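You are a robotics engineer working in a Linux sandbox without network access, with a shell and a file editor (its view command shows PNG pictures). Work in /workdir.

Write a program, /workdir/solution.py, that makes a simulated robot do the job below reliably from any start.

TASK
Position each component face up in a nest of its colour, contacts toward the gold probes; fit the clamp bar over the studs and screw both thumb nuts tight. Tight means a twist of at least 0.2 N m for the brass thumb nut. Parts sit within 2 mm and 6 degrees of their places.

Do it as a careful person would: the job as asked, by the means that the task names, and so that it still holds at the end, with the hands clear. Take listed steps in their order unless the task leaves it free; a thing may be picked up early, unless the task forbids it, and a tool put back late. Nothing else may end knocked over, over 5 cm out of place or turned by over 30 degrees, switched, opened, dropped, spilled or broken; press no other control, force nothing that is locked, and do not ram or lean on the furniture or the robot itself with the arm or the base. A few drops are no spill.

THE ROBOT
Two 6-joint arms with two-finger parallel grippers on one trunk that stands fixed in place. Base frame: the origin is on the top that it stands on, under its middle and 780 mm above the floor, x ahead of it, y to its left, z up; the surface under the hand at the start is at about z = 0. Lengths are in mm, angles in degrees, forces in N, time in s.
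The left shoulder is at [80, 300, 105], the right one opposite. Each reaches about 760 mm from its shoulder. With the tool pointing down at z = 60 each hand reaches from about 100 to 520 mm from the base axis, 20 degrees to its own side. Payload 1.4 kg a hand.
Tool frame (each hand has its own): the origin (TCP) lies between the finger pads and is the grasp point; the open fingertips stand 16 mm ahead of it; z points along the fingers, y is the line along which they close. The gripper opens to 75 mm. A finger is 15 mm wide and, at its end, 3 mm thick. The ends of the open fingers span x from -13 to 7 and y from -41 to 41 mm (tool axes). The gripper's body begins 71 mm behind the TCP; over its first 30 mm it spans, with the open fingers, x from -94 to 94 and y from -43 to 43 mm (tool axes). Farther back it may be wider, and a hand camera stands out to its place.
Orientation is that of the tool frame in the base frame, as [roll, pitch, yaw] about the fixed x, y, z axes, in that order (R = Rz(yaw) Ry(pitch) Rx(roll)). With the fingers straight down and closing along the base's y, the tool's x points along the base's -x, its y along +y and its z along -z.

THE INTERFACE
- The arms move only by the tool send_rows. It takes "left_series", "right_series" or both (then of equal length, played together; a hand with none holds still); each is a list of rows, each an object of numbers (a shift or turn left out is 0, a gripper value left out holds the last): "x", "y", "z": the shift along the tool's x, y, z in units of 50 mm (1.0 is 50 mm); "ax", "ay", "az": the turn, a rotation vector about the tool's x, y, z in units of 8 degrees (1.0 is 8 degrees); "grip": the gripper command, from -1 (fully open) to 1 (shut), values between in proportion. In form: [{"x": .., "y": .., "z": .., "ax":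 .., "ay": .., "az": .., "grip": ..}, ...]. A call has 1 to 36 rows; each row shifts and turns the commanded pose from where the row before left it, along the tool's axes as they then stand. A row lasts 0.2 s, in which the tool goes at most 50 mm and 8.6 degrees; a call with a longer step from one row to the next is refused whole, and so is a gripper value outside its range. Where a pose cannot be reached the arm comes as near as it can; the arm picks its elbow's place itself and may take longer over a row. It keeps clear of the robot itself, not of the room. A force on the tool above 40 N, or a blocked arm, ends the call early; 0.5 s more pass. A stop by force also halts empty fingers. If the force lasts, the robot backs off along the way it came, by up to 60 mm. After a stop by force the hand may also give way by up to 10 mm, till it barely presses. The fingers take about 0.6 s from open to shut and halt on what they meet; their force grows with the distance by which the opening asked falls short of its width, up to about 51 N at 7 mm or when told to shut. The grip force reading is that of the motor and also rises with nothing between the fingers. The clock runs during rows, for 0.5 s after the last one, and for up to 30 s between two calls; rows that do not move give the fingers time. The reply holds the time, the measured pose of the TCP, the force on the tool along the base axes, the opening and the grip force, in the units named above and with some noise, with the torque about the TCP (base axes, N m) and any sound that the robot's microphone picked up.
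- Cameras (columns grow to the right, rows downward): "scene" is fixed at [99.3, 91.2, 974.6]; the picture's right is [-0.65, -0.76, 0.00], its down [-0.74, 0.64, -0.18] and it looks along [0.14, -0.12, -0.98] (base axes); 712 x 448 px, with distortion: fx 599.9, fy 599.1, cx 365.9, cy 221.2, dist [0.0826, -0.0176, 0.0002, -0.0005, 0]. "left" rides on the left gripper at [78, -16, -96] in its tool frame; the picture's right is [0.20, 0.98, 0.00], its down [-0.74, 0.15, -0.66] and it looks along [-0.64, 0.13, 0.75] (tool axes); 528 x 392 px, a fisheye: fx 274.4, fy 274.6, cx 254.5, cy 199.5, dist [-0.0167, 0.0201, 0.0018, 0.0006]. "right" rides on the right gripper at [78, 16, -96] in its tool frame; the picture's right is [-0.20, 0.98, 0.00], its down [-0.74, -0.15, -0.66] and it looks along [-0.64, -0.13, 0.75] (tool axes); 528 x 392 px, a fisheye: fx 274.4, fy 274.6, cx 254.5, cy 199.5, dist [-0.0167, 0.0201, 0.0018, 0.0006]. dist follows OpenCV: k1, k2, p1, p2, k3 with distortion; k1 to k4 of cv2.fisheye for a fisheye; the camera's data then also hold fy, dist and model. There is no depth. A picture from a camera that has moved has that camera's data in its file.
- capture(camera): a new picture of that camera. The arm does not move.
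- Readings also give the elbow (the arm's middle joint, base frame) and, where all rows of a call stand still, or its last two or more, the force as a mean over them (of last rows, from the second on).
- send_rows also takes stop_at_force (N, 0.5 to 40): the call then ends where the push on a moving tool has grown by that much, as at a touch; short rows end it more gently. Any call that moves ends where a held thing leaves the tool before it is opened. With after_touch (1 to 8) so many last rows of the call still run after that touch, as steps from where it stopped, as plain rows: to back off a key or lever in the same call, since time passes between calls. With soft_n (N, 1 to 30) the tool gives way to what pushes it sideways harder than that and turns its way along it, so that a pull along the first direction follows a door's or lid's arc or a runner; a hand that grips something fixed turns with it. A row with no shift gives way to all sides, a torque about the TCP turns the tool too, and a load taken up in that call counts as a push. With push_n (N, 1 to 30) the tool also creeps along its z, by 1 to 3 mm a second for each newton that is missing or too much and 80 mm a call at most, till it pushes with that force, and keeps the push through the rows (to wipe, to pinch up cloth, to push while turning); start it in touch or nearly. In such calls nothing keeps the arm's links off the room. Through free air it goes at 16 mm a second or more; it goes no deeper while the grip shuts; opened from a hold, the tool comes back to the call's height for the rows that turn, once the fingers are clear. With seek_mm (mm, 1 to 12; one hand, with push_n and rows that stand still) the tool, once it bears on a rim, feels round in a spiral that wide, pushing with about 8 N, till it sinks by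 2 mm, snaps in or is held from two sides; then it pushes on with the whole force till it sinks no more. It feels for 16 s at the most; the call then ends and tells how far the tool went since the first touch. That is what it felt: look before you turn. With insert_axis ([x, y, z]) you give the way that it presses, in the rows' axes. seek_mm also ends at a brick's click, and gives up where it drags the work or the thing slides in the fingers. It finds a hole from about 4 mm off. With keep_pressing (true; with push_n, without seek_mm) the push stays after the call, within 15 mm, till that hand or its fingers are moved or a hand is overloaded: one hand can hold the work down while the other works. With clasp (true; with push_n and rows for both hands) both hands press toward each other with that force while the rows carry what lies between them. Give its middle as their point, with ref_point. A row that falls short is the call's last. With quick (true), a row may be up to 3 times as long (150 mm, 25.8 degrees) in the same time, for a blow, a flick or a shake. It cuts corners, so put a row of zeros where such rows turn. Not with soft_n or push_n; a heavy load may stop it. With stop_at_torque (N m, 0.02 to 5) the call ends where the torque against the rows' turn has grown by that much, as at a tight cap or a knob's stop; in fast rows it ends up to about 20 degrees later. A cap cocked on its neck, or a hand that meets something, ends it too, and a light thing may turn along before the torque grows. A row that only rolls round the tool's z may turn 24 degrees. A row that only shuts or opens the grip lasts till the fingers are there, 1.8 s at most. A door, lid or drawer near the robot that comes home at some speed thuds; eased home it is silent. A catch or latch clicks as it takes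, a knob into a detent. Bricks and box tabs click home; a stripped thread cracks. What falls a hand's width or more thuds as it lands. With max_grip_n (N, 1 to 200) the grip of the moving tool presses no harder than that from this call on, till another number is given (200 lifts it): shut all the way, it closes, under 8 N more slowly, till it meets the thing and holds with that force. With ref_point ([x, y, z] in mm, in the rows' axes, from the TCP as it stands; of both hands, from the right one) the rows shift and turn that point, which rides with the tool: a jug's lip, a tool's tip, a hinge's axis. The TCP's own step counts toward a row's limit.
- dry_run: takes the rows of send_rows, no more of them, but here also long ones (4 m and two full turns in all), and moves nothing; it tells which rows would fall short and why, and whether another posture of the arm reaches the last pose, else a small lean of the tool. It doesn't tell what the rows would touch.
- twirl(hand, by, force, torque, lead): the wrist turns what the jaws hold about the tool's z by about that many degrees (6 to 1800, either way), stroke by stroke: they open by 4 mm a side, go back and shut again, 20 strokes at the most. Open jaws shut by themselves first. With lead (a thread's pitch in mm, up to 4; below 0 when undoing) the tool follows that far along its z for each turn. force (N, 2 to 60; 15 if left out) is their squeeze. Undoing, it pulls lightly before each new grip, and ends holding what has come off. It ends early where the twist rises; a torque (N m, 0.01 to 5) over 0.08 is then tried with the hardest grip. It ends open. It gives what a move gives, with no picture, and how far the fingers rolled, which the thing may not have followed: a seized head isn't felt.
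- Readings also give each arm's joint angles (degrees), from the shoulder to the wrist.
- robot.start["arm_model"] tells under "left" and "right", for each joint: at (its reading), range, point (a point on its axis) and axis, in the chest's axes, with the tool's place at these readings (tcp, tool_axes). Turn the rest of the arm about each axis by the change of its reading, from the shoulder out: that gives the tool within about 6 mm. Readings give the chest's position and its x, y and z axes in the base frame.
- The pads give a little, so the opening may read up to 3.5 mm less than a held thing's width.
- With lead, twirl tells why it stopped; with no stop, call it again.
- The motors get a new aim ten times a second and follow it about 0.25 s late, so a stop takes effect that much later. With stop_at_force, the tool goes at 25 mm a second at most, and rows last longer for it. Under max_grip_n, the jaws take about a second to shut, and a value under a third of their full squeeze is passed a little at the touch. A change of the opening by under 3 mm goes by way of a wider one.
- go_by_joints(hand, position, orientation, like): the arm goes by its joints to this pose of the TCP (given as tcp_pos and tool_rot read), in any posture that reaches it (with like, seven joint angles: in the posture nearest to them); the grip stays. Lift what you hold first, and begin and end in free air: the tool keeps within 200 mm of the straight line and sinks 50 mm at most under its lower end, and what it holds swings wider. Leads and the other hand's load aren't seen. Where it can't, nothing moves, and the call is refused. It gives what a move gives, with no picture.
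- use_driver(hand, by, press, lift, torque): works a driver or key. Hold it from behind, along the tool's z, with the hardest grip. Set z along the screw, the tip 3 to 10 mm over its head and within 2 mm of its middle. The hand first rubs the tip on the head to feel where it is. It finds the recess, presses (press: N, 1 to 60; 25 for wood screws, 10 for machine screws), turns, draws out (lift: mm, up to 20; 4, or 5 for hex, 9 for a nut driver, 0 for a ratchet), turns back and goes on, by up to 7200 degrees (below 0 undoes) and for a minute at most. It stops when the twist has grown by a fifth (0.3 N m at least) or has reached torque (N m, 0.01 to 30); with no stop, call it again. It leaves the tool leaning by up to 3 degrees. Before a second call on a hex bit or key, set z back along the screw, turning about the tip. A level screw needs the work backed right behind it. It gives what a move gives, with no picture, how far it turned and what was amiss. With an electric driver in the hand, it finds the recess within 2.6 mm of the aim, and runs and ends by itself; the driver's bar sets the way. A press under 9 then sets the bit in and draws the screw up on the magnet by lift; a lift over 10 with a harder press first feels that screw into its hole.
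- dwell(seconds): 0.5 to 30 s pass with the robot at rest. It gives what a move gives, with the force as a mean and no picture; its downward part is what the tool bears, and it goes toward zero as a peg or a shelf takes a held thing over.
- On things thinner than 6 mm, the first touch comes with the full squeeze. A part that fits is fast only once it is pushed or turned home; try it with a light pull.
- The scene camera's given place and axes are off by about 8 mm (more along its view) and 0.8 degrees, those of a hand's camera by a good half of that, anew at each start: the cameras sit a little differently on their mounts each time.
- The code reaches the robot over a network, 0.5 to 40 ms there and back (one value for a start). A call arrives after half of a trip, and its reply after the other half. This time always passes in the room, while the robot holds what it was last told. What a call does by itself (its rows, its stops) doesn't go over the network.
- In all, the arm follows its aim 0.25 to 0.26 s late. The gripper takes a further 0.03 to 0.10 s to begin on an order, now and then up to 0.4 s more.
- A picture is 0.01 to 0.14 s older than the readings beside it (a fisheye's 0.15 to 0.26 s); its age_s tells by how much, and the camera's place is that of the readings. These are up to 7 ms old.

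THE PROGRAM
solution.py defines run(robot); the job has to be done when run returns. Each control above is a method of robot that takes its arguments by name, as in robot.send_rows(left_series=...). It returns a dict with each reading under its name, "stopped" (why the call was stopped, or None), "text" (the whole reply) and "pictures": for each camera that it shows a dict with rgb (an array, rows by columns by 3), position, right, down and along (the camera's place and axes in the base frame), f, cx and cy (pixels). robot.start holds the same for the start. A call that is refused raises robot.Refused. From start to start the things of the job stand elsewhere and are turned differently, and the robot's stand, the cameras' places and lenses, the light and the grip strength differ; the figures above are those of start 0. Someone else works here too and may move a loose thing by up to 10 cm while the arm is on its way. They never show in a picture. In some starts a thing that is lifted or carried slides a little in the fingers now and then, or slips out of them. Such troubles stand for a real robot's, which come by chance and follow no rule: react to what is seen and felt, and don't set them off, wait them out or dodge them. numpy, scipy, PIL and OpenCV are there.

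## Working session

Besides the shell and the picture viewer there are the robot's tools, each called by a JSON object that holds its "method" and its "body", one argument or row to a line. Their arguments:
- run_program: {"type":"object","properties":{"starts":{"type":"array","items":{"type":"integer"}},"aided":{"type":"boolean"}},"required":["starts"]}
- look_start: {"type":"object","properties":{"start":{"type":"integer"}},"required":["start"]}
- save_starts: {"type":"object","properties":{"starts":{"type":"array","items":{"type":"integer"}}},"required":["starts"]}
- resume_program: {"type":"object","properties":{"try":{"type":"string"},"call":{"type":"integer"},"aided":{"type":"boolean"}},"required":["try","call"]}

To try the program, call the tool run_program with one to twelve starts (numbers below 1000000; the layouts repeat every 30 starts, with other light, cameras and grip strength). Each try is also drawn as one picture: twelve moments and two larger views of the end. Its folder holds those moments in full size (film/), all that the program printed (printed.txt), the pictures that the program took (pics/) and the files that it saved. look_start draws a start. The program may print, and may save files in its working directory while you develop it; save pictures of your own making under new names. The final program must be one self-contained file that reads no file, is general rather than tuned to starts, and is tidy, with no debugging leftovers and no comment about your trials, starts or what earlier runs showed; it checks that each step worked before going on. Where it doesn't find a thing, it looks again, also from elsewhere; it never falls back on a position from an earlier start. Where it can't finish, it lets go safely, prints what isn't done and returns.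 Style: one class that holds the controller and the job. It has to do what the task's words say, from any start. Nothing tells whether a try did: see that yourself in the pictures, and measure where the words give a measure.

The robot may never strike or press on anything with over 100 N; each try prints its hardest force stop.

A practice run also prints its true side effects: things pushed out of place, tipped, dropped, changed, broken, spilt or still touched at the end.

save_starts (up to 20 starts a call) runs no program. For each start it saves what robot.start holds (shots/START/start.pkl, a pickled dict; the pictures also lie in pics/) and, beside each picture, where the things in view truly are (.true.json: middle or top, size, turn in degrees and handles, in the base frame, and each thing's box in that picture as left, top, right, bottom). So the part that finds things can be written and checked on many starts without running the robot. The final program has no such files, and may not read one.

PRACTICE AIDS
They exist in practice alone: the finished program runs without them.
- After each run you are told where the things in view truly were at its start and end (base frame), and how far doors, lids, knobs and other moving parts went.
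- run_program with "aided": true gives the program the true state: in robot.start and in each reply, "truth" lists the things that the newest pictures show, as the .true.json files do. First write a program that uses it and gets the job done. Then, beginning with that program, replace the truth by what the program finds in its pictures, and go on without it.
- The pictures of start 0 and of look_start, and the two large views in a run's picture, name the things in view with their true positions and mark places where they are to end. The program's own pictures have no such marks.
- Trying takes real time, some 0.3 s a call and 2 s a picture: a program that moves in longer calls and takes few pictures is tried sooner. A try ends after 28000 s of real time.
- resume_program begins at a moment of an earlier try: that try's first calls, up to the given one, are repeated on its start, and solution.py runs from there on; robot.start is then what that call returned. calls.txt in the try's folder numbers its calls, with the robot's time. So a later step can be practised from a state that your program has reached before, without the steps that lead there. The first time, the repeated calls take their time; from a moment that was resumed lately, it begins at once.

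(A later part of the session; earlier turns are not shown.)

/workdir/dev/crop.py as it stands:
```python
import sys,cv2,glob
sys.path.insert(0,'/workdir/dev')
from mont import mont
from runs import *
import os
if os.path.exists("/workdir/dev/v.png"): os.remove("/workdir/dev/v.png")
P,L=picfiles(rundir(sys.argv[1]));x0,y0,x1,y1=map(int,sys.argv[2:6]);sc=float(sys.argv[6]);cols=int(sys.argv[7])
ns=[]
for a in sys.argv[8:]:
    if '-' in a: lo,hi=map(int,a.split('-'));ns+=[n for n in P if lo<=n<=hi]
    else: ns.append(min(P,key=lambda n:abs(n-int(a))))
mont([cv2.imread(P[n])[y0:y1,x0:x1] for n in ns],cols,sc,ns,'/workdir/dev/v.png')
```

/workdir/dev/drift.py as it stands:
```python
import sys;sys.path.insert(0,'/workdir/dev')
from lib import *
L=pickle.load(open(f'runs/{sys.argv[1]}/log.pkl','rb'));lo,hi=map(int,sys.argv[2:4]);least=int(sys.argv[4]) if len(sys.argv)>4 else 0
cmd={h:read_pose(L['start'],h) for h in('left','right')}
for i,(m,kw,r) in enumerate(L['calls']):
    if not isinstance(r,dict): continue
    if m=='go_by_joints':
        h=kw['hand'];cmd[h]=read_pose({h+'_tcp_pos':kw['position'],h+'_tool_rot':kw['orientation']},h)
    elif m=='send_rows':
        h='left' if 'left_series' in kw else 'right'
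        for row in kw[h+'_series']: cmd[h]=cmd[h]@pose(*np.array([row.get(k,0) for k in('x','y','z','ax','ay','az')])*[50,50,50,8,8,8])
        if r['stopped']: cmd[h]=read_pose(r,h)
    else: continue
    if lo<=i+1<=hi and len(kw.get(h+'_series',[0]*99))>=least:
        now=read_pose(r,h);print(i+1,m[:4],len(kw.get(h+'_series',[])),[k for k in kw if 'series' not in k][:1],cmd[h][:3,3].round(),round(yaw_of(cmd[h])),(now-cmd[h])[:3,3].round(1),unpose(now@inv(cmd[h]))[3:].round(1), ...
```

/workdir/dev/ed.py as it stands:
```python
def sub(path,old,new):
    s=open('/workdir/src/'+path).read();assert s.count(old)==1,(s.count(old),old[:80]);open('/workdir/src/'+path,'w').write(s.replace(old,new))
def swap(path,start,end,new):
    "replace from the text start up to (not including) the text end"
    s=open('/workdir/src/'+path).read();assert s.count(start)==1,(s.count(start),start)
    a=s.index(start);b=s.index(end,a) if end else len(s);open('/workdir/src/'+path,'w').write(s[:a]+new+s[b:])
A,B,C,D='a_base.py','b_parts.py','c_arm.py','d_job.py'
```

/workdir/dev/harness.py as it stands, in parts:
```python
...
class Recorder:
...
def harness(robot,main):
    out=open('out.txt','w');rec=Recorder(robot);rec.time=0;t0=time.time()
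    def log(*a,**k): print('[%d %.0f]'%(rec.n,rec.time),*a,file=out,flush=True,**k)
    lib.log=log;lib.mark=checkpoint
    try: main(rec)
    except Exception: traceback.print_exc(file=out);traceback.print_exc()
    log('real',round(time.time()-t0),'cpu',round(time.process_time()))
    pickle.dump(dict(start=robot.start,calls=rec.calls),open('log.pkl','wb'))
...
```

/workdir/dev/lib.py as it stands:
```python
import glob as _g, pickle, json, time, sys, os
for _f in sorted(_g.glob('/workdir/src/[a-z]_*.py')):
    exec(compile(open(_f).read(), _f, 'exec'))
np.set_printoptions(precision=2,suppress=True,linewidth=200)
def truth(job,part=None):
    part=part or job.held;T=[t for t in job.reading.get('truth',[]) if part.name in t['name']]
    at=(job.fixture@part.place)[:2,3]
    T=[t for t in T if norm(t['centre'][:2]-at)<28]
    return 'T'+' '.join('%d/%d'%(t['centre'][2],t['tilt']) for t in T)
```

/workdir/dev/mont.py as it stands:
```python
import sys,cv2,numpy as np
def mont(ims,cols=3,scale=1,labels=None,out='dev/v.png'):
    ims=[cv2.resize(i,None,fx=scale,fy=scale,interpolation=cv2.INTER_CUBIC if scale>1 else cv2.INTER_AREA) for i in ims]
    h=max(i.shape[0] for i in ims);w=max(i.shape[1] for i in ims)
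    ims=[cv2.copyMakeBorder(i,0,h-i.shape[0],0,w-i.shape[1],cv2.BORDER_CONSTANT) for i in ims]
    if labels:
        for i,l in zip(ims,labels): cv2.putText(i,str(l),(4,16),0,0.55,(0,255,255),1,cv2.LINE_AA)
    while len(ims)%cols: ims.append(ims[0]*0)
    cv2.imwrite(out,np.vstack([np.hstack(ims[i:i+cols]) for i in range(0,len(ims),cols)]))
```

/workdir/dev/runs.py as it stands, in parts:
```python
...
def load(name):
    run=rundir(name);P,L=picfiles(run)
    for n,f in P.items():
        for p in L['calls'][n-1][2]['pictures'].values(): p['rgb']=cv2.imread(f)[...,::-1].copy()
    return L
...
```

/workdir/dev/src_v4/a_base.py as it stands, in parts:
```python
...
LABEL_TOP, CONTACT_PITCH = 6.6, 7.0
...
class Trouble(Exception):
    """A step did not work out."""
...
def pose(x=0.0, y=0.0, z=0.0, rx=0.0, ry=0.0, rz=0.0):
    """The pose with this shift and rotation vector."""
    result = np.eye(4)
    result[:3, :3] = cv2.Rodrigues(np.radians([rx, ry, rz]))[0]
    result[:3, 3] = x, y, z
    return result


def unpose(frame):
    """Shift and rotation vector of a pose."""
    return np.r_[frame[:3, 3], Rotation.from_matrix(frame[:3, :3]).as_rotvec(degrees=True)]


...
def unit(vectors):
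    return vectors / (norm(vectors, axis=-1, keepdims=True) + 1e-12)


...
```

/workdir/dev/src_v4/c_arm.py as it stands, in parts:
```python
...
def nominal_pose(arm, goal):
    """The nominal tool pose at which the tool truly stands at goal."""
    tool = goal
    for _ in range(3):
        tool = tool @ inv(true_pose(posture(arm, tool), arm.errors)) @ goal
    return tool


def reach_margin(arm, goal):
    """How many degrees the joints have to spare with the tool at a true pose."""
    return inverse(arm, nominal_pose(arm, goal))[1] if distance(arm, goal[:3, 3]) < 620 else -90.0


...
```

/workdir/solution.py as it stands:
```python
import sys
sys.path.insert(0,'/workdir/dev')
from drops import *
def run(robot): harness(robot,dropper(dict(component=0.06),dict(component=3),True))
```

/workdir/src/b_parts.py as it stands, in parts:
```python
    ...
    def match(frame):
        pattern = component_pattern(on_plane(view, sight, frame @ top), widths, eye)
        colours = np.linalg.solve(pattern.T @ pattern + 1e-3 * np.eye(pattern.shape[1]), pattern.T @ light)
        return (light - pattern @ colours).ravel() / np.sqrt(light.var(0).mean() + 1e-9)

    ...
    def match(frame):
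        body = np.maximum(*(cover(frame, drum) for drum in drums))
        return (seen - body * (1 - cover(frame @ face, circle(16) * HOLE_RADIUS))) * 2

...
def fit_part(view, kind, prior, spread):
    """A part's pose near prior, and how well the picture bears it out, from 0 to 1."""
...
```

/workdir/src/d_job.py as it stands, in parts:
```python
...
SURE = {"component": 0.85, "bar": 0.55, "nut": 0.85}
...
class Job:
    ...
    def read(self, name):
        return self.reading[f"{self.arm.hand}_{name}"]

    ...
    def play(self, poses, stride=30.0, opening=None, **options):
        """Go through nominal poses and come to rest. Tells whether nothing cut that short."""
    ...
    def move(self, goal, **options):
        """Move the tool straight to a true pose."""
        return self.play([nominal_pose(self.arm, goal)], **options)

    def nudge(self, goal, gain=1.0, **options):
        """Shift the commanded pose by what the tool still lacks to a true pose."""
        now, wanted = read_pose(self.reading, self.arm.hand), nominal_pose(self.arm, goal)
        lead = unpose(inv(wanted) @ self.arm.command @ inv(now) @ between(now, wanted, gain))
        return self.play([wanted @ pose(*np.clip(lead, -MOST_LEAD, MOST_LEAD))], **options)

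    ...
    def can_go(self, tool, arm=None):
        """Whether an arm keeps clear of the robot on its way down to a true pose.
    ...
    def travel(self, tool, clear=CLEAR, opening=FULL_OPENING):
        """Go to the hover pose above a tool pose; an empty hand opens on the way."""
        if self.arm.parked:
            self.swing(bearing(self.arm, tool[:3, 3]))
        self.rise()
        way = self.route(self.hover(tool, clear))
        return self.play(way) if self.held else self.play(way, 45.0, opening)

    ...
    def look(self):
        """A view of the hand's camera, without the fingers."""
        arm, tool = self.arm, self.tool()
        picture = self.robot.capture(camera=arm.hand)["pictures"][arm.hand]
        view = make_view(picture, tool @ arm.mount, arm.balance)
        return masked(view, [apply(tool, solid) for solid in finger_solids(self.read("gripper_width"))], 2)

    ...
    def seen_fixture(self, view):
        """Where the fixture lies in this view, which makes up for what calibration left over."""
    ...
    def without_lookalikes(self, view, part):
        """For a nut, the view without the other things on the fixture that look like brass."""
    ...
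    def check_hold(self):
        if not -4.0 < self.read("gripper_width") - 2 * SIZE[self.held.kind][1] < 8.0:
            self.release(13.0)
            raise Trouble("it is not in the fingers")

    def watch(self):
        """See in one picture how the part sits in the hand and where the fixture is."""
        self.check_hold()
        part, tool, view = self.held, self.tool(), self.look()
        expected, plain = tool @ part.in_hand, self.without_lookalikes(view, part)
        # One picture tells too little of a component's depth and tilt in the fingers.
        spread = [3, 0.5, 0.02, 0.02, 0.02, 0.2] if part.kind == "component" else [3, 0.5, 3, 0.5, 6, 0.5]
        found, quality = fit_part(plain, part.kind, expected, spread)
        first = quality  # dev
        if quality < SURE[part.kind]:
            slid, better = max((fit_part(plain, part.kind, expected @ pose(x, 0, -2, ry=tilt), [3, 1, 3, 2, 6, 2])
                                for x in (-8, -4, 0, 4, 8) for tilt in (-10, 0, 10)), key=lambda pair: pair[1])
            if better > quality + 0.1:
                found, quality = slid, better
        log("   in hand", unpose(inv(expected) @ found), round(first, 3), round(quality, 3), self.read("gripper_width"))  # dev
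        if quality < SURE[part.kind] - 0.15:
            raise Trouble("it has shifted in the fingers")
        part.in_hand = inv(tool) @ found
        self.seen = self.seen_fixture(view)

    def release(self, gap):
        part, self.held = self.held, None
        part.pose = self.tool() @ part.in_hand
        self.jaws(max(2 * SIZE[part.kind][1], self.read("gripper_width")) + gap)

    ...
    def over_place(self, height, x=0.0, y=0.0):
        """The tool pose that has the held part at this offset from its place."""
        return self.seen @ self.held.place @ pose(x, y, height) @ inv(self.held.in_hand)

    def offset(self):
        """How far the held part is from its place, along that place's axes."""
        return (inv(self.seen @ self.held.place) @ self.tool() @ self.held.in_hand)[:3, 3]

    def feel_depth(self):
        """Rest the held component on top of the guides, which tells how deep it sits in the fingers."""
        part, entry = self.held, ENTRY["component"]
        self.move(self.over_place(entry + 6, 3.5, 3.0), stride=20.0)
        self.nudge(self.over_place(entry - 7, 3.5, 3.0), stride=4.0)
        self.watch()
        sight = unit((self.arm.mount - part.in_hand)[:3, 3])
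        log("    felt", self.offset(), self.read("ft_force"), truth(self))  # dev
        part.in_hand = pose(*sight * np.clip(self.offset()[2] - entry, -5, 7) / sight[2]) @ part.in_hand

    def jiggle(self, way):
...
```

```bash
cd /workdir; dev/sm 024 | cut -c1-260; grep -h -A1 DROP runs/024*/out.txt | grep fell | cut -c1-120
```

```text
== 024_start10

5 FIT red |S|l 0 23 20 -17 25 0.23|spot 290 180|DROP red [ 68. -122. 72.]|85 !! it is not in the fingers|
88 FIT red |l 0 0 0 0 38 0.18|S|A|J|
125 FIT yellow |l 180 -15 0 0 44 0.11|S|spot 270 160|S|l 180 0 0 0 38 0.04|A|J|
191 FIT yellow |l 180 0 0 0 30 0.14|A|
223 FIT blue |l 0 -23 0 0 41 0.42|spot 290 80|l 0 0 0 0 35 0.01|S|A|J|
288 FIT blue |l 90 0 0 0 32 0.05|spot 290 160|l 180 0 0 0 37 0.03|S|A|DROP blue [ 46. -23. 36.]|343 !! it is not in the fingers|
347 FIT blue |S|l 0 0 0 0 27 1.01|A|J|
384 FIT red |S|l 0 0 0 0 37 0.24|S|DROP red [ 34. -21. 81.]|410 !! it is not in the fingers|
413 FIT red |S|S|S|S|486 !! it was not found|
489 FIT red |S|S|S|S|l 0 0 0 0 27 1.23|S|549 !! it is no longer where it was seen|
553 FIT red |S|S|S|S|S|611 !! it was not found|
614 FIT red |S|S|S|S|S|672 !! it was not found|
675 FIT red |S|S|S|l 180 0 0 0 26 1.23|S|730 !! it is no longer where it was seen|real 963 cpu 134|
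== 024_start15

5 FIT red |S|S|l 180 0 0 0 31 0.06|S|A|DROP red [-42. -22. 37.]|51 !! it is not in the fingers|
55 FIT red |
59 FIT blue |l 180 0 0 0 22 0.06|S|S|A|J|
94 FIT blue |l 180 15 0 0 29 0.07|S|spot 170 60|r 0 0 0 0 17 0.0|S|A|DROP blue [-42. 22. 34.]|166 !! it is not in the fingers|
170 FIT blue |r 90 0 0 0 15 0.7|DROP blue [-44. 21. 68.]|spot 170 0|193 !! it is not in the fingers|
196 FIT blue |S|r 0 0 0 0 14 0.18|A|235 !! the blue component does not sit in its place|
238 FIT blue |r 90 0 0 0 14 0.66|spot 170 0|r 0 0 0 0 26 0.0|S|A|J|J|
299 FIT yellow |r 0 0 0 0 4 0.06|S|A|J|J|A|J|J|A|J|J|A|J|J|383 !! it does not go into its place|spot 130 -120|
395 FIT yellow |r 0 0 0 0 19 0.01|S|A|
428 FIT yellow |l 270 0 0 0 31 0.02|spot 170 60|S|r 180 0 0 0 24 0.0|S|A|J|J|
492 FIT red |S|l 0 0 0 0 33 0.03|A|J|real 710 cpu 63|
== 024_start18

5 FIT red |S|S|S|l 180 15 0 0 11 0.21|S|spot 170 120|l 180 0 0 0 30 0.0|A|DROP red [-41. -22. 72.]|76 !! it is not in the fingers|S|
81 FIT red |S|l 0 0 0 0 18 0.93|S|A|J|J|A|J|J|A|J|J|A|J|J|165 !! it does not go into its place|S|spot 170 120|
178 FIT red |S|l 0 0 0 0 31 0.0|A|J|J|A|J|J|A|J|J|A|DROP red [40. 25. 40.]|252 !! it is not in the fingers|S|
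257 FIT red |S|l 90 0 0 0 13 0.72|S|S|spot 170 40|l 0 0 0 0 29 0.0|S|S|A|J|J|A|J|J|
343 FIT yellow |l 0 0 0 0 31 0.11|A|J|
377 FIT yellow |l 90 0 0 0 26 0.05|S|spot 170 120|DROP yellow [ 131. -118. 78.]|398 !! it is not in the fingers|
401 FIT yellow |l 180 0 0 0 9 0.0|A|J|J|
436 FIT blue |S|l 0 0 0 0 30 0.16|S|A|J|J|A|
485 FIT blue |l 180 0 0 0 28 0.07|A|J|
518 FIT red |S|l 180 0 0 0 31 0.13|S|A|J|J|A|J|J|A|J|J|A|J|J|598 !! it does not go into its place|S|spot 250 200|
611 FIT red |l 180 0 0 0 30 0.0|S|A|S|S|real 854 cpu 59|
== 024_start7

5 FIT red |S|l 0 0 0 0 24 0.02|A|J|
58 FIT yellow |l 0 15 0 0 23 1.41|85 !! the hand did not get to it|S|
90 FIT yellow |l 0 15 0 0 23 1.46|117 !! the hand did not get to it|
121 FIT yellow |l 0 15 0 0 23 1.46|148 !! the hand did not get to it|
152 FIT yellow |l 0 15 0 0 23 1.3|176 !! the hand did not get to it|
180 FIT yellow |S|l 0 15 0 0 22 1.43|205 !! the hand did not get to it|
209 FIT yellow |r 270 15 0 0 6 1.16|S|S|l 0 15 0 0 23 1.23|S|260 !! the hand did not get to it|real 224 cpu 20|
[84 64]   fell [([286.0, 230.0, 3.0], 0), ([323.0, 262.0, 3.0], 0)]
[342 332]   fell [([149.0, 141.0, 29.0], 0), ([190.0, 190.0, 31.0], 6)]
[409 412]   fell [([198.0, 105.0, 30.0], 0), ([185.0, 189.0, 36.0], 0)]
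[50 60]   fell [([212.0, 138.0, 7.0], 0), ([262.0, 24.0, 29.0], 0)]
[165 188]   fell [([309.0, 28.0, 31.0], 8), ([262.0, -18.0, 29.0], 0)]
[190 219]   fell [([409.0, -30.0, 3.0], 0), ([262.0, -18.0, 29.0], 0)]
[74 86]   fell [([259.0, 237.0, 7.0], 0), ([381.0, 65.0, 26.0], 17)]
[251 285]   fell [([259.0, 237.0, 7.0], 0), ([266.0, 27.0, 31.0], 7)]
[397 444]   fell [([350.0, 22.0, 29.0], 0), ([188.0, 176.0, 7.0], 0)]
```

```bash
cd /workdir; W=230 dev/lg 024_start7 60 125 'cand\|lookout\|guesses\|fixture\|cal \[\|in hand\|errors' | head -30; python3 dev/drift.py 024_start7 85 112 | tail -12
```

```text
[65 69]   plan [('l', 0, 0, 0, 0, 24, 0.02, (6, 0.02), 20, 42), ('l', 180, 0, 0, 0, 19, 0.05, (19, 0.05), 20, 38), ('l', 0, -15, 0, 0, 22, 0.0, (15, 0.01), None, 15), ('l', 270, -15, 0, 0, 20, 0.06, (17, 0.2), None, 7)]
[66 69]    dry 0 mm and 0.0 degrees; no clear posture reaches the last pose from here; it does with the tool turned by [-13.0, 8.0, 0.0] degrees about the base axes)
[67 69]    dry  mm and 0.0 degrees; no clear posture reaches the last pose from here; it does with the tool turned by [16.0, 25.0, -1.0] degrees about the base axes)
[68 69]    dry  mm and 0.0 degrees; no clear posture reaches the last pose from here; it does with the tool turned by [-25.0, 16.0, 0.0] degrees about the base axes)
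[69 69]    dry mm and 0.0 degrees; no clear posture reaches the last pose from here; it does with the tool turned by [-25.0, 15.0, -8.0] degrees about the base axes)
[70 69]    dry 0 mm and 0.0 degrees; no clear posture reaches the last pose from here; it does with the tool turned by [-7.0, 28.0, 8.0] degrees about the base axes)
[71 69]    dry  mm and 0.0 degrees; no clear posture reaches the last pose from here; it does with the tool turned by [-25.0, 16.0, 0.0] degrees about the base axes)
[72 69]    dry 0 mm and 0.0 degrees; no clear posture reaches the last pose from here; it does with the tool turned by [16.0, 25.0, 7.0] degrees about the base axes)
[73 69]    dry uld fall short: row 5 (row 5: the arm would meet the robot's body; short by 54.0 mm and 0.0 degrees; no clear posture reaches the last pose from here)
[74 69]    dry d fall short: row 2, 3 (row 2: the arm would meet the robot's body; short by 4.0 mm and 9.0 degrees; no clear posture reaches the last pose from here)
[75 69]    dry 0 mm and 0.0 degrees; no clear posture reaches the last pose from here; it does with the tool turned by [-3.0, 14.0, 2.0] degrees about the base axes)
[76 69]    dry ort: row 5, 6, 7, 8, 9 (row 5: the arm would meet the robot's body; short by 3.0 mm and 9.0 degrees; no clear posture reaches the last pose from here)
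[77 69]    dry ort: row 5, 6, 7, 8, 9 (row 5: the arm would meet the robot's body; short by 3.0 mm and 7.0 degrees; no clear posture reaches the last pose from here)
[78 69]    dry 0 mm and 0.0 degrees; no clear posture reaches the last pose from here; it does with the tool turned by [-12.0, 7.0, 6.0] degrees about the base axes)
[79 69]   chosen ('l', 0, 15, 0, 0, 23, 1.41, (-18, 0.04), None, -196)
[82 74]   pick 1 [155.32 258.29   0.84   0.93  -0.78  55.7 ] 0.99
[84 76]   pick 1 [155.5  259.02  -0.1    0.43   0.18  55.72] 0.99
[85 77] TROUBLE seating a yellow component the hand did not get to it
[86 79]    SYNC [ 0.23 -3.14 -2.53 -0.    0.02  0.29]
[90 86] scene [ 210.32 -110.63    0.      0.      0.    -52.89]
[90 86] bins [(array([222., 236.], dtype=float32), array([367., 338.], dtype=float32)), (array([216., 366.], dtype=float32), array([369., 464.], dtype=float32))]
[90 86] FIT yellow component
[97 90]   plan [('l', 180, 0, 0, 0, 19, 0.02, (14, 0.04), 20, 43), ('l', 0, -15, 0, 0, 22, 0.01, (9, 0.01), None, 14), ('l', 0, 0, 0, 0, 24, 0.27, (0, 0.03), 20, 5), ('l', 0, -23, 0, 0, 20, 0.05, (14, 0.02), None, 5)]
[98 90]    dry  mm and 0.0 degrees; no clear posture reaches the last pose from here; it does with the tool turned by [16.0, 25.0, -1.0] degrees about the base axes)
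[99 90]    dry mm and 0.0 degrees; no clear posture reaches the last pose from here; it does with the tool turned by [-29.0, -6.0, -5.0] degrees about the base axes)
[100 90]    dry 0 mm and 0.0 degrees; no clear posture reaches the last pose from here; it does with the tool turned by [-13.0, 8.0, 0.0] degrees about the base axes)
[101 90]    dry 0 mm and 0.0 degrees; no clear posture reaches the last pose from here; it does with the tool turned by [-7.0, 28.0, 7.0] degrees about the base axes)
[102 90]    dry mm and 0.0 degrees; no clear posture reaches the last pose from here; it does with the tool turned by [-25.0, 15.0, -8.0] degrees about the base axes)
[103 90]    dry 0 mm and 0.0 degrees; no clear posture reaches the last pose from here; it does with the tool turned by [16.0, 25.0, 7.0] degrees about the base axes)
[104 90]    dry uld fall short: row 5 (row 5: the arm would meet the robot's body; short by 52.0 mm and 0.0 degrees; no clear posture reaches the last pose from here)
85 send 2 [] [171. 280.  22.] -123 [ 7.8 -0.9 18.9] [-1.2 -1.9  0.5] [-0.6, 3.8, 20.9] 36.4
86 send 7 [] [221. 266.  95.] -123 [-2.9  1.1 -2.6] [0.1 0.1 0.3] [-0.9, 0.1, -0.3] 36.7
87 go_b 0 ['hand'] [218. 267.  92.] -123 [ 0.   0.2 -0.2] [-0.   0.   0.1] [0.8, -1.0, -0.6] 36.7
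88 send 13 [] [250. 258. 127.] 163 [-1.3 -0.5 -0. ] [-0.2  0.2  0.3] [-1.8, 1.2, -1.7] 36.7
89 send 13 [] [126. 498. 127.] -103 [ 0.3 -1.6 -0.1] [ 0.1  0.2 -0.7] [0.3, -0.3, -0.5] 36.7
91 send 13 [] [245. 246. 127.] 159 [ 0.5 -0.7  0.4] [-0.3 -0.3  0.1] [1.5, -0.7, 1.2] 36.7
92 send 3 [] [213. 258.  90.] 159 [-0.4 -1.7  0.4] [-0.1  0.3  0.1] [0.7, -0.8, 1.6] 74.9
```

```bash
cd /workdir; cat > dev/ins <<'EOF'
#!/bin/sh
for d in "$@"; do echo "== $d"; grep -E "FIT|felt|  at |chosen|check |AIM" /workdir/runs/$d/out.txt | python3 -c "
import sys,re
for l in sys.stdin:
    n=l[1:].split()[0];v=re.findall(r'\[([-\d. e,]+)\]',l[6:]);T=l.split('T')[-1].strip().split(' ')[0]
    f=lambda s,k=3:' '.join('%.1f'%float(x) for x in s.split()[:k])
    if 'chosen' in l: g=l.split('(')[1][1]+l.split(',')[1].strip()
    elif 'AIM' in l: print('\n'+n,g,end=' ')
    elif 'felt' in l: print('F',f(v[0]),T,end=' | ')
    elif ' at ' in l: print(f(v[0]),T,end=' | ')
    elif 'check' in l: print('r'+l.split(' T')[0].split()[-1],end=' ')
"; echo; done
EOF
dev/ins 024_start18 024_start15 024_start10
```

```text
== 024_start18

71 l180 r1.36 r0.52 
105 l0 F 2.1 3.6 0.7 32/0 | 1.0 -0.0 3.4 32/0 | 1.8 -1.2 3.3 32/0 | 1.8 -0.3 3.3 32/1 | 
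120 l0 F 5.5 4.3 3.2 32/1 | -0.3 -0.4 3.3 32/0 | 0.9 -0.2 3.5 33/1 | 0.9 -0.0 3.4 32/1 | 
135 l0 F 5.7 4.3 3.3 32/1 | 0.4 -0.5 3.1 32/0 | 0.5 -0.3 3.3 33/1 | 0.5 -0.2 3.3 33/1 | 
150 l0 F 4.2 4.2 3.1 32/0 | -0.5 0.6 3.2 32/0 | 0.3 -0.9 3.3 33/1 | -0.2 -0.5 3.1 32/1 | 
198 l0 F 2.6 2.8 1.0 32/0 | 1.0 -0.1 3.4 32/1 | 1.0 -0.0 3.4 32/1 | 0.8 0.0 3.3 32/1 | 
213 l0 F 4.7 4.4 3.0 32/1 | 1.6 0.9 3.7 32/1 | 1.3 -0.7 3.6 32/2 | 0.0 0.6 3.6 32/1 | 
228 l0 F 4.6 4.2 3.3 32/1 | 1.7 -0.7 3.6 32/1 | 1.6 -0.2 3.5 32/2 | 1.4 -0.1 3.6 32/2 | 
243 l0 F 5.2 3.0 3.6 32/1 | r1.0 r2.05 
310 l0 F 2.8 5.1 0.5 32/1 | 1.8 -0.1 3.3 32/1 | 1.2 -0.7 3.2 32/1 | 0.5 0.3 3.3 32/1 | 
325 l0 F 5.8 4.0 3.3 32/1 | 0.7 1.0 3.2 32/1 | 0.9 -0.3 3.3 32/1 | -0.9 -0.1 0.3 29/0 | r0.49 
361 l0 F 3.5 4.3 0.5 32/1 | -0.0 -1.2 2.5 32/1 | -0.3 -0.5 0.3 29/1 | r0.59 
418 l180 F 3.6 2.5 0.6 33/1 | -1.9 -0.8 3.2 33/1 | -1.2 -0.9 3.2 33/1 | -0.2 -0.0 0.4 30/1 | r0.12 
456 l0 F 2.1 3.8 0.1 32/1 | 1.9 -0.1 3.6 33/1 | 2.4 -1.8 3.7 33/1 | 0.4 -1.2 3.6 33/1 | 
471 l0 F 5.3 3.5 3.6 33/1 | -0.2 -0.3 0.5 30/0 | r0.67 
502 l180 F 2.8 2.7 0.8 32/1 | -0.2 0.6 1.9 30/1 | 0.5 -0.1 0.3 29/1 | r0.31 
538 l180 F 3.5 2.5 -0.3 32/0 | -0.5 0.2 3.7 33/1 | -0.8 0.6 3.8 33/1 | -0.1 0.1 3.7 33/1 | 
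553 l180 F 2.5 2.6 3.2 32/1 | -1.1 -0.9 3.7 33/1 | -0.4 -0.7 3.8 33/1 | 0.6 0.5 3.6 33/1 | 
568 l180 F 2.3 2.1 3.1 32/0 | 0.3 -1.0 3.7 33/1 | 0.8 -0.1 3.1 32/2 | 0.2 0.1 1.4 31/2 | 
583 l180 F 2.6 2.9 3.1 33/3 | -1.0 -0.9 3.8 33/2 | -1.6 0.7 3.8 33/2 | -0.9 0.7 3.8 33/2 | 
630 l180 F 4.6 2.6 0.6 33/0 | -0.1 0.5 0.2 30/0 | r0.52 r0.46 r0.48 r0.77 r0.78 r0.32 r1.34 r0.65 
== 024_start15

42 l180 F 2.9 3.7 -0.8 32/1 | r0.79 r0.85 
78 l180 F 2.4 2.8 0.9 32/1 | -1.4 -0.2 2.9 32/1 | 0.6 0.2 0.3 30/1 | r0.48 
157 r0 F 3.9 3.5 1.5 32/1 | r1.89 
216 r0 F 3.3 1.9 0.4 32/1 | -0.2 1.1 -0.1 32/1 | r2.1 r0.96 r0.64 r1.49 
281 r0 F 4.3 2.3 0.9 32/0 | 0.9 0.4 3.4 32/1 | 0.8 -0.0 3.4 32/1 | -1.9 0.0 0.8 32/1 | r0.39 
323 r0 F 4.1 3.2 1.0 33/0 | 0.5 0.5 3.5 33/1 | 1.5 -1.7 3.5 33/1 | 1.2 -0.7 3.4 33/1 | 
338 r0 F 4.7 3.4 3.4 33/0 | 0.5 0.6 3.2 33/0 | 0.8 -0.3 3.4 33/1 | 0.2 0.2 3.2 33/1 | 
353 r0 F 4.1 3.9 3.2 33/0 | 0.6 1.0 3.3 33/0 | 2.2 -0.7 3.4 33/1 | 2.0 -1.4 3.2 33/0 | 
368 r0 F 5.3 2.9 3.3 33/0 | -1.4 0.1 3.0 33/0 | -3.1 1.3 1.9 32/1 | -2.3 -0.2 1.8 32/1 | 
414 r0 F 3.2 2.3 1.5 32/0 | -0.3 0.1 0.3 29/0 | r0.31 
474 r180 F 2.5 3.1 1.4 32/1 | 0.4 0.1 3.1 32/0 | 0.5 0.4 2.9 32/1 | 0.5 -0.1 0.6 30/0 | r0.15 
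512 l0 F 3.7 1.6 0.9 33/1 | 0.9 -2.2 3.1 33/1 | -0.3 0.1 0.8 30/1 | r0.19 r0.56 r0.49 r0.54 r0.4 r0.0 r0.37 r0.72 
== 024_start10

109 l0 F 3.5 1.6 1.5 33/0 | 0.7 -0.1 3.2 33/0 | -0.8 -0.1 0.5 30/0 | r0.25 
175 l180 F 2.9 4.7 1.6 33/0 | -0.8 -0.2 3.1 33/0 | 0.5 0.2 0.2 30/0 | r0.17 
209 l180 F 3.8 2.3 0.8 33/1 | 0.3 -0.2 0.1 30/1 | r0.18 
272 l0 F 2.3 4.0 0.8 33/0 | -0.5 0.7 3.2 33/1 | -1.2 0.1 0.5 30/1 | r0.56 
334 l180 F 3.8 1.6 0.5 33/1 | r0.58 
368 l0 F 5.3 2.7 2.7 32/6 | 0.1 -0.4 2.3 31/6 | -1.2 0.3 -2.1 31/6 | r0.84 r0.81 r0.28 r0.85 r1.17 r1.02 
```

```bash
cd /workdir/dev; cat > t13.py <<'EOF'
import re,pickle,sys,numpy as np
d='/workdir/runs/'+sys.argv[1];lo,hi=map(int,sys.argv[2:4]);name=sys.argv[4];cx,cy,yaw=map(float,sys.argv[5:8])
L=pickle.load(open(d+'/log.pkl','rb'));c,s=np.cos(np.radians(yaw)),np.sin(np.radians(yaw))
for l in open(d+'/out.txt'):
    m=re.match(r'\[(\d+) \d+\] +(at|felt) \[(.*?)\] (\[.*?\])',l)
    if m and lo<=int(m[1])<=hi:
        t=min((t for t in L['calls'][int(m[1])-1][2]['truth'] if name in t['name']),key=lambda t:np.hypot(t['centre'][0]-cx,t['centre'][1]-cy))
        x,y=t['centre'][0]-cx,t['centre'][1]-cy
        print(m[1],m[2],m[3],m[4],'true',round(c*x+s*y,1),round(-s*x+c*y,1),t['foot_top_z'],t['yaw'],t['tilt'])
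EOF
python3 t13.py 024_start18 105 165 'red comp' 267 29 -94;python3 t13.py 024_start18 310 343 'red comp' 267 29 -94; python3 crop.py 024_start18 205 105 335 215 4.5 3 131 146 150 165 336 340
```

```text
108 felt 2.14 3.63 0.68 [0.9, -1.3, 4.3] true 0.8 3.1 [29.0, 36.0] 176.0 0
116 at  1.03 -0.01  3.36 [0.8, 0.0, 4.6] true 2.0 0.1 [29.0, 36.0] 176.0 0
118 at  1.82 -1.22  3.26 [-1.9, 1.5, 3.6] true 3.1 -0.8 [29.0, 36.0] 175.0 0
120 at  1.82 -0.26  3.3  [-1.0, 0.2, 2.0] true 3.0 0.2 [29.0, 36.0] 175.0 1
123 felt 5.47 4.34 3.22 [-0.6, -0.5, 3.9] true 6.7 4.5 [29.0, 36.0] 177.0 1
131 at -0.28 -0.4   3.28 [0.9, -1.6, 6.8] true -0.0 0.0 [29.0, 36.0] 177.0 0
133 at  0.89 -0.22  3.5  [0.6, -0.6, 3.5] true 2.0 0.1 [29.0, 36.0] 176.0 1
135 at  0.92 -0.03  3.35 [-0.6, 1.7, 2.8] true 2.0 0.1 [29.0, 36.0] 176.0 1
138 felt 5.69 4.31 3.31 [-0.8, -1.1, 3.1] true 6.7 4.5 [29.0, 36.0] 177.0 1
146 at  0.41 -0.47  3.13 [0.6, -0.7, 4.6] true 1.0 0.1 [29.0, 36.0] 177.0 0
148 at  0.49 -0.3   3.3  [0.7, -0.5, 4.9] true 1.0 0.1 [29.0, 36.0] 176.0 1
150 at  0.54 -0.19  3.31 [-0.8, 0.2, 5.3] true 1.0 0.1 [29.0, 36.0] 176.0 1
153 felt 4.18 4.2  3.12 [0.3, -0.6, 3.6] true 4.7 4.3 [29.0, 36.0] 177.0 0
161 at -0.51  0.59  3.23 [1.2, -1.2, 7.1] true -0.1 1.0 [29.0, 36.0] 177.0 0
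163 at  0.27 -0.92  3.34 [-0.9, -0.4, 3.8] true 1.1 -0.9 [29.0, 36.0] 176.0 1
165 at -0.23 -0.45  3.13 [-0.9, 0.9, 3.8] true -0.0 0.0 [29.0, 36.0] 177.0 1
313 felt 2.82 5.14 0.47 [0.6, -1.2, 4.1] true 1.6 5.1 [29.0, 36.0] 176.0 1
321 at  1.82 -0.13  3.3  [2.0, -1.7, 4.7] true 3.0 0.2 [29.0, 36.0] 176.0 1
323 at  1.25 -0.72  3.25 [-0.7, 1.1, 3.0] true 2.1 -0.9 [29.0, 36.0] 175.0 1
325 at 0.54 0.26 3.29 [0.2, -0.1, 5.5] true 1.0 0.1 [29.0, 36.0] 175.0 1
328 felt 5.79 3.99 3.27 [-1.5, 1.3, 3.6] true 6.7 4.5 [29.0, 36.0] 176.0 1
336 at 0.65 0.96 3.21 [1.1, -1.0, 5.8] true 1.9 1.1 [29.0, 36.0] 176.0 1
338 at  0.89 -0.26  3.26 [-1.7, 0.9, 4.5] true 2.0 0.1 [29.0, 36.0] 175.0 1
340 at -0.88 -0.06  0.27 [-1.2, 0.5, 2.2] true -0.0 0.0 [26.0, 33.0] 176.0 0
```

View /workdir/dev/v.png

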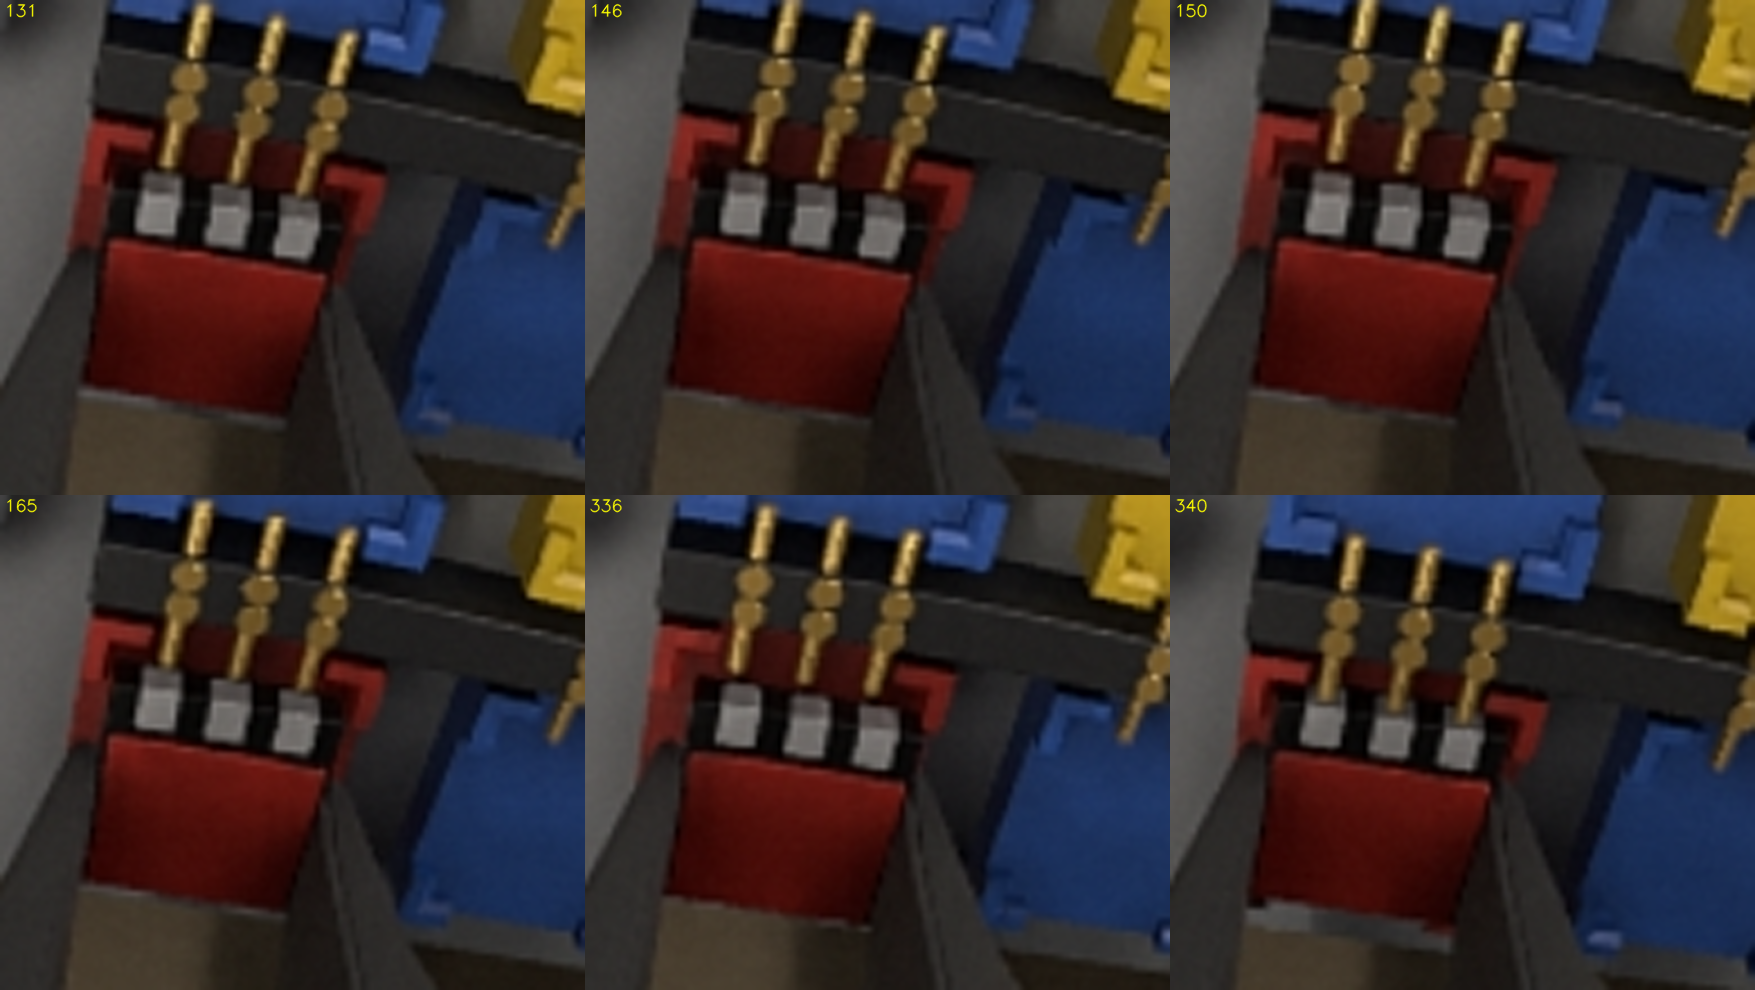

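```bash
cd /workdir/dev; cat > e.py <<'EOF'
from ed import *
swap(D,'    def watch(self):','    def release(','''    def along_sight(self, in_hand, deeper):
        """A pose in the hand, moved along the camera's line of sight to lie so much deeper."""
        sight = (in_hand - self.arm.mount)[:3, 3]
        return pose(*sight * deeper / sight[2]) @ in_hand

    def watch(self):
        """See in one picture how the part sits in the hand and where the fixture is.

        That tells too little of a component's depth and tilt in the fingers, so these are kept.
        """
        self.check_hold()
        part, tool, view = self.held, self.tool(), self.look()
        expected, plain = tool @ part.in_hand, self.without_lookalikes(view, part)
        small = part.kind == "component"
        found, quality = fit_part(plain, part.kind, expected, [3, 0.5, 3, 0.5, 1 if small else 6, 0.5])
        first = quality  # dev
        if quality < SURE[part.kind]:
            found, quality = max((fit_part(plain, part.kind, expected @ pose(x, 0, -2, ry=tilt), [3, 1, 3, 2, 6, 2])
                                  for x in (-8, -4, 0, 4, 8) for tilt in (-10, 0, 10)), key=lambda pair: pair[1])
        log("   in hand", unpose(inv(expected) @ found), round(first, 3), round(quality, 3), self.read("gripper_width"))  # dev
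        if quality < SURE[part.kind] - 0.1:
            raise Trouble("it has shifted in the fingers")
        found = inv(tool) @ found
        if small:
            was, label = (frame @ pose(z=LABEL_TOP) for frame in (part.in_hand, found))
            label = self.along_sight(label, (was - label)[2, 3])
            found = pose(*(label - was)[:3, 3]) @ part.in_hand
        part.in_hand, self.seen = found, self.seen_fixture(view)

''')
sub(D,'''        sight = unit((self.arm.mount - part.in_hand)[:3, 3])
''','')
sub(D,'''        part.in_hand = pose(*sight * np.clip(self.offset()[2] - entry, -5, 7) / sight[2]) @ part.in_hand
''','''        part.in_hand = self.along_sight(part.in_hand, np.clip(self.offset()[2] - entry, -5, 7))
''')
EOF
python3 e.py; cat > exp_tuck.py <<'EOF'
import sys
sys.path.insert(0,'/workdir/dev')
from harness import *
import random
class Exp(lib.Job):
    def tuck(s,sx,sy,dip,push,press,tw):
        part=s.held
        def at(back,z,lean,twist=0): return pose(-sx*back,-sy*back,z,rx=-sy*lean,ry=sx*lean)@pose(rz=twist)
        def tool(*a): return s.seen@part.place@at(*a)@inv(part.in_hand)
        if reach_margin(s.arm,tool(2.3,14,dip))<2 or not s.can_go(tool(0,0,dip)): return
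        s.move(s.over_place(12),stride=20.0)
        s.move(tool(2.3,12,dip),stride=20.0)
        for z in (9,6):
            s.watch();s.nudge(tool(2.3,z,dip))
        pre=s.offset()*[-sx,-sy,1]
        place=s.arm.command@part.in_hand@inv(at(2.3,6,dip))
        place[2,3]=(nominal_pose(s.arm,tool(0,0,0))@part.in_hand)[2,3]
        way=[(2.3,2,dip,0),(2.3,3-press,dip,0),(2.3,3-press,dip,0)]
        way+=[(b,3-press,dip,tw*(-1)**(k//2)) for k,b in enumerate(np.linspace(1.5,-push,8))]
        way+=[(-push,3-press-3*(1-l),dip*l,tw*(-1)**(k//2)*(0.4+0.6*l)) for k,l in enumerate(np.linspace(1,-0.3,10).clip(0))]
        way+=[(-push/2,-press,0,0),(-1,-press,0,0)]
        s.play([place@at(*w)@inv(part.in_hand) for w in way])
        s.watch()
        lib.log('TUCK',sx,sy,dip,push,press,tw,pre.round(1),s.offset().round(1),s.read('ft_force'),lib.truth(s))
        return s.offset()[2]<1.5
    def insert(s):
        s.seen=s.fixture;s.travel(s.over_place(13));s.watch();s.feel_depth()
        n=0
        for k in range(60):
            r=s.tuck(random.choice((-1,1)),random.choice((-1,1)),*[(5,4,4.5,2.0),(5,4,4.5,0),(3,3,4.5,2.0)][n%3])
            n+=r is not None
            if n>=12 and r: return
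    def steps(s):
        st=super().steps();return [st[0],st[5]]
def run(robot): harness(robot,lambda r:Exp(r).run())
EOF
cp exp_tuck.py ../solution.py
```

```text
(no output)
```

{"method": "run_program", "body": {
  "starts": [15,18,0],
  "aided": true
}}

```text
start 15: the program ran to its end; ended at 809 s after 697 calls; force stops 0; side effects: none; picture: runs/025_start15/film.png
truly, at the start (base frame, mm): test fixture middle [285.0, -18.0, 28.0], turned -90.0 degrees; red component middle [212.0, 138.0, 7.0], turned -66.0 degrees; blue component middle [277.0, 276.0, 7.0], turned 7.0 degrees; yellow component middle [227.0, 242.0, 7.0], turned -104.0 degrees; blue component middle [392.0, 32.0, 3.0], turned 66.0 degrees; yellow component middle [334.0, 104.0, 7.0], turned 59.0 degrees; red component middle [320.0, 156.0, 7.0], turned 36.0 degrees; clamp bar middle [390.0, 198.0, 9.0], turned -90.0 degrees; brass thumb nut middle [257.0, 147.0, 13.0], turned 84.0 degrees; brass thumb nut middle [337.0, 207.0, 13.0], turned 93.0 degrees; finished component middle [401.0, -325.0, 27.0], turned -90.0 degrees; finished component middle [358.0, -325.0, 27.0], turned -89.0 degrees; finished component middle [444.0, -324.0, 27.0], turned -90.0 degrees; finished component middle [401.0, -358.0, 27.0], turned -89.0 degrees; finished component middle [444.0, -357.0, 27.0], turned -89.0 degrees; finished component middle [401.0, -358.0, 10.0], turned -92.0 degrees
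truly, at the end (base frame, mm): test fixture middle [285.0, -18.0, 28.0], turned -90.0 degrees; red component middle [305.0, -60.0, 31.0], turned -89.0 degrees; blue component middle [277.0, 276.0, 7.0], turned 7.0 degrees; yellow component middle [227.0, 242.0, 7.0], turned -104.0 degrees; blue component middle [392.0, 32.0, 3.0], turned 66.0 degrees; yellow component middle [334.0, 104.0, 7.0], turned 59.0 degrees; red component middle [263.0, 24.0, 29.0], turned 90.0 degrees; clamp bar middle [390.0, 198.0, 9.0], turned -90.0 degrees; brass thumb nut middle [257.0, 147.0, 13.0], turned 84.0 degrees; brass thumb nut middle [337.0, 207.0, 13.0], turned 93.0 degrees; finished component middle [315.0, -391.0, 10.0], turned -89.0 degrees; reject bin middle [360.0, 490.0, 30.0], turned -90.0 degrees; upper front blister tray middle [337.0, -391.0, 26.0], turned -90.0 degrees; blister tray middle [337.0, -391.0, 9.0], turned -90.0 degrees; good bin middle [360.0, 360.0, 30.0], turned -88.0 degrees; finished component middle [358.0, -391.0, 27.0], turned -88.0 degrees
truly, parts that move: first near bristle tuft turns from 0 (shut) to 50 (open) degrees: 0 at the start, 0 to 0 on the way, 0 at the end; first near bristle tips slides from 0 (shut) to 28 (open) mm: -0 at the start, -0 to -0 on the way, -0 at the end; first left bristle tuft turns from 0 (shut) to 50 (open) degrees: 0 at the start, 0 to 0 on the way, 0 at the end; first left bristle tips slides from 0 (shut) to 28 (open) mm: -0 at the start, -0 to -0 on the way, -0 at the end
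Done.

start 18: the program ran to its end; ended at 459 s after 418 calls; force stops 0; side effects: none; picture: runs/025_start18/film.png
truly, at the start (base frame, mm): test fixture middle [310.0, 48.0, 28.0], turned -4.0 degrees; red component middle [259.0, 237.0, 7.0], turned 27.0 degrees; blue component middle [217.0, 397.0, 3.0], turned -175.0 degrees; yellow component middle [284.0, 298.0, 7.0], turned -162.0 degrees; blue component middle [272.0, 190.0, 7.0], turned -102.0 degrees; yellow component middle [224.0, 307.0, 7.0], turned -70.0 degrees; red component middle [254.0, 353.0, 6.0], turned -18.0 degrees; clamp bar middle [390.0, 248.0, 9.0], turned -90.0 degrees; brass thumb nut middle [326.0, 230.0, 13.0], turned 81.0 degrees; brass thumb nut middle [330.0, 177.0, 13.0], turned 31.0 degrees; finished component middle [401.0, -308.0, 27.0], turned -89.0 degrees; finished component middle [401.0, -275.0, 27.0], turned -90.0 degrees; finished component middle [358.0, -275.0, 27.0], turned -89.0 degrees; finished component middle [444.0, -307.0, 27.0], turned -89.0 degrees; finished component middle [444.0, -274.0, 27.0], turned -90.0 degrees; finished component middle [358.0, -341.0, 27.0], turned -88.0 degrees
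truly, at the end (base frame, mm): test fixture middle [310.0, 48.0, 28.0], turned -4.0 degrees; red component middle [267.0, 29.0, 29.0], turned 176.0 degrees; blue component middle [217.0, 397.0, 3.0], turned -175.0 degrees; yellow component middle [284.0, 298.0, 7.0], turned -162.0 degrees; blue component middle [272.0, 190.0, 7.0], turned -102.0 degrees; yellow component middle [224.0, 307.0, 7.0], turned -70.0 degrees; red component middle [354.0, 68.0, 29.0], turned -3.0 degrees; clamp bar middle [390.0, 248.0, 9.0], turned -90.0 degrees; brass thumb nut middle [326.0, 230.0, 13.0], turned 81.0 degrees; brass thumb nut middle [330.0, 177.0, 13.0], turned 31.0 degrees; hex key middle [225.0, -540.0, 3.0], turned -75.0 degrees; finished component middle [315.0, -341.0, 10.0], turned -89.0 degrees; upper front blister tray middle [337.0, -341.0, 26.0], turned -90.0 degrees; pliers middle [217.0, -731.0, 8.0], turned -86.0 degrees; reject bin middle [360.0, 540.0, 30.0], turned -90.0 degrees; good bin middle [360.0, 410.0, 30.0], turned -88.0 degrees
truly, parts that move: first near bristle tuft turns from 0 (shut) to 50 (open) degrees: 0 at the start, 0 to 0 on the way, 0 at the end; first left bristle tuft turns from 0 (shut) to 50 (open) degrees: 0 at the start, 0 to 0 on the way, 0 at the end; parts scale tare button slides from 0 (shut) to 2 (open) mm: -0 at the start, -0 to -0 on the way, -0 at the end
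Done.

start 0: the program ran to its end; ended at 441 s after 369 calls; force stops 0; side effects: none; picture: runs/025_start0/film.png
truly, at the start (base frame, mm): test fixture middle [195.0, -64.0, 28.0], turned -155.0 degrees; red component middle [162.0, 88.0, 7.0], turned -66.0 degrees; blue component middle [266.0, 123.0, 7.0], turned 92.0 degrees; yellow component middle [419.0, 104.0, 3.0], turned -121.0 degrees; blue component middle [282.0, 189.0, 7.0], turned 135.0 degrees; yellow component middle [335.0, -41.0, 3.0], turned 7.0 degrees; red component middle [343.0, 32.0, 3.0], turned 76.0 degrees; clamp bar middle [340.0, 148.0, 9.0], turned -90.0 degrees; brass thumb nut middle [209.0, 194.0, 13.0], turned 56.0 degrees; brass thumb nut middle [163.0, 253.0, 9.0], turned 4.0 degrees; second near bristle tuft middle [414.0, -238.0, 115.0], turned to -0.0 degrees (shut 0.0, open 50.0); finished component middle [308.0, -375.0, 27.0], turned -89.0 degrees; second near bristle tips middle [414.0, -238.0, 147.0], slid to -0.0 (shut 0.0, open 28.0); finished component middle [351.0, -375.0, 27.0], turned -90.0 degrees; parts scale tare button middle [464.0, 345.0, 19.0], slid to -0.0 (shut 0.0, open 2.0); good bin middle [310.0, 310.0, 30.0], turned -88.0 degrees
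truly, at the end (base frame, mm): test fixture middle [195.0, -64.0, 28.0], turned -155.0 degrees; red component middle [166.0, -103.0, 29.0], turned -155.0 degrees; blue component middle [266.0, 123.0, 7.0], turned 92.0 degrees; yellow component middle [419.0, 104.0, 3.0], turned -121.0 degrees; blue component middle [282.0, 189.0, 7.0], turned 135.0 degrees; yellow component middle [335.0, -41.0, 3.0], turned 7.0 degrees; red component middle [224.0, -26.0, 29.0], turned 25.0 degrees; clamp bar middle [340.0, 148.0, 9.0], turned -90.0 degrees; brass thumb nut middle [209.0, 194.0, 13.0], turned 56.0 degrees; brass thumb nut middle [163.0, 253.0, 9.0], turned 4.0 degrees; finished component middle [265.0, -441.0, 10.0], turned -89.0 degrees; upper front blister tray middle [287.0, -441.0, 26.0], turned -90.0 degrees; blister tray middle [287.0, -441.0, 9.0], turned -90.0 degrees; finished component middle [308.0, -441.0, 27.0], turned -88.0 degrees; hex key middle [175.0, -640.0, 3.0], turned -75.0 degrees; reject bin middle [310.0, 440.0, 30.0], turned -90.0 degrees
truly, parts that move: second near bristle tuft turns from 0 (shut) to 50 (open) degrees: -0 at the start, -0 to -0 on the way, -0 at the end; second near bristle tips slides from 0 (shut) to 28 (open) mm: -0 at the start, -0 to -0 on the way, -0 at the end; parts scale tare button slides from 0 (shut) to 2 (open) mm: -0 at the start, -0 to -0 on the way, -0 at the end; first near bristle tuft turns from 0 (shut) to 50 (open) degrees: 0 at the start, 0 to 0 on the way, 0 at the end; first near bristle tips slides from 0 (shut) to 28 (open) mm: -0 at the start, -0 to -0 on the way, -0 at the end; first left bristle tuft turns from 0 (shut) to 50 (open) degrees: 0 at the start, 0 to 0 on the way, 0 at the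 end; first left bristle tips slides from 0 (shut) to 28 (open) mm: -0 at the start, -0 to -0 on the way, -0 at the end
seating a red component: a place is out of reach
Done.
```

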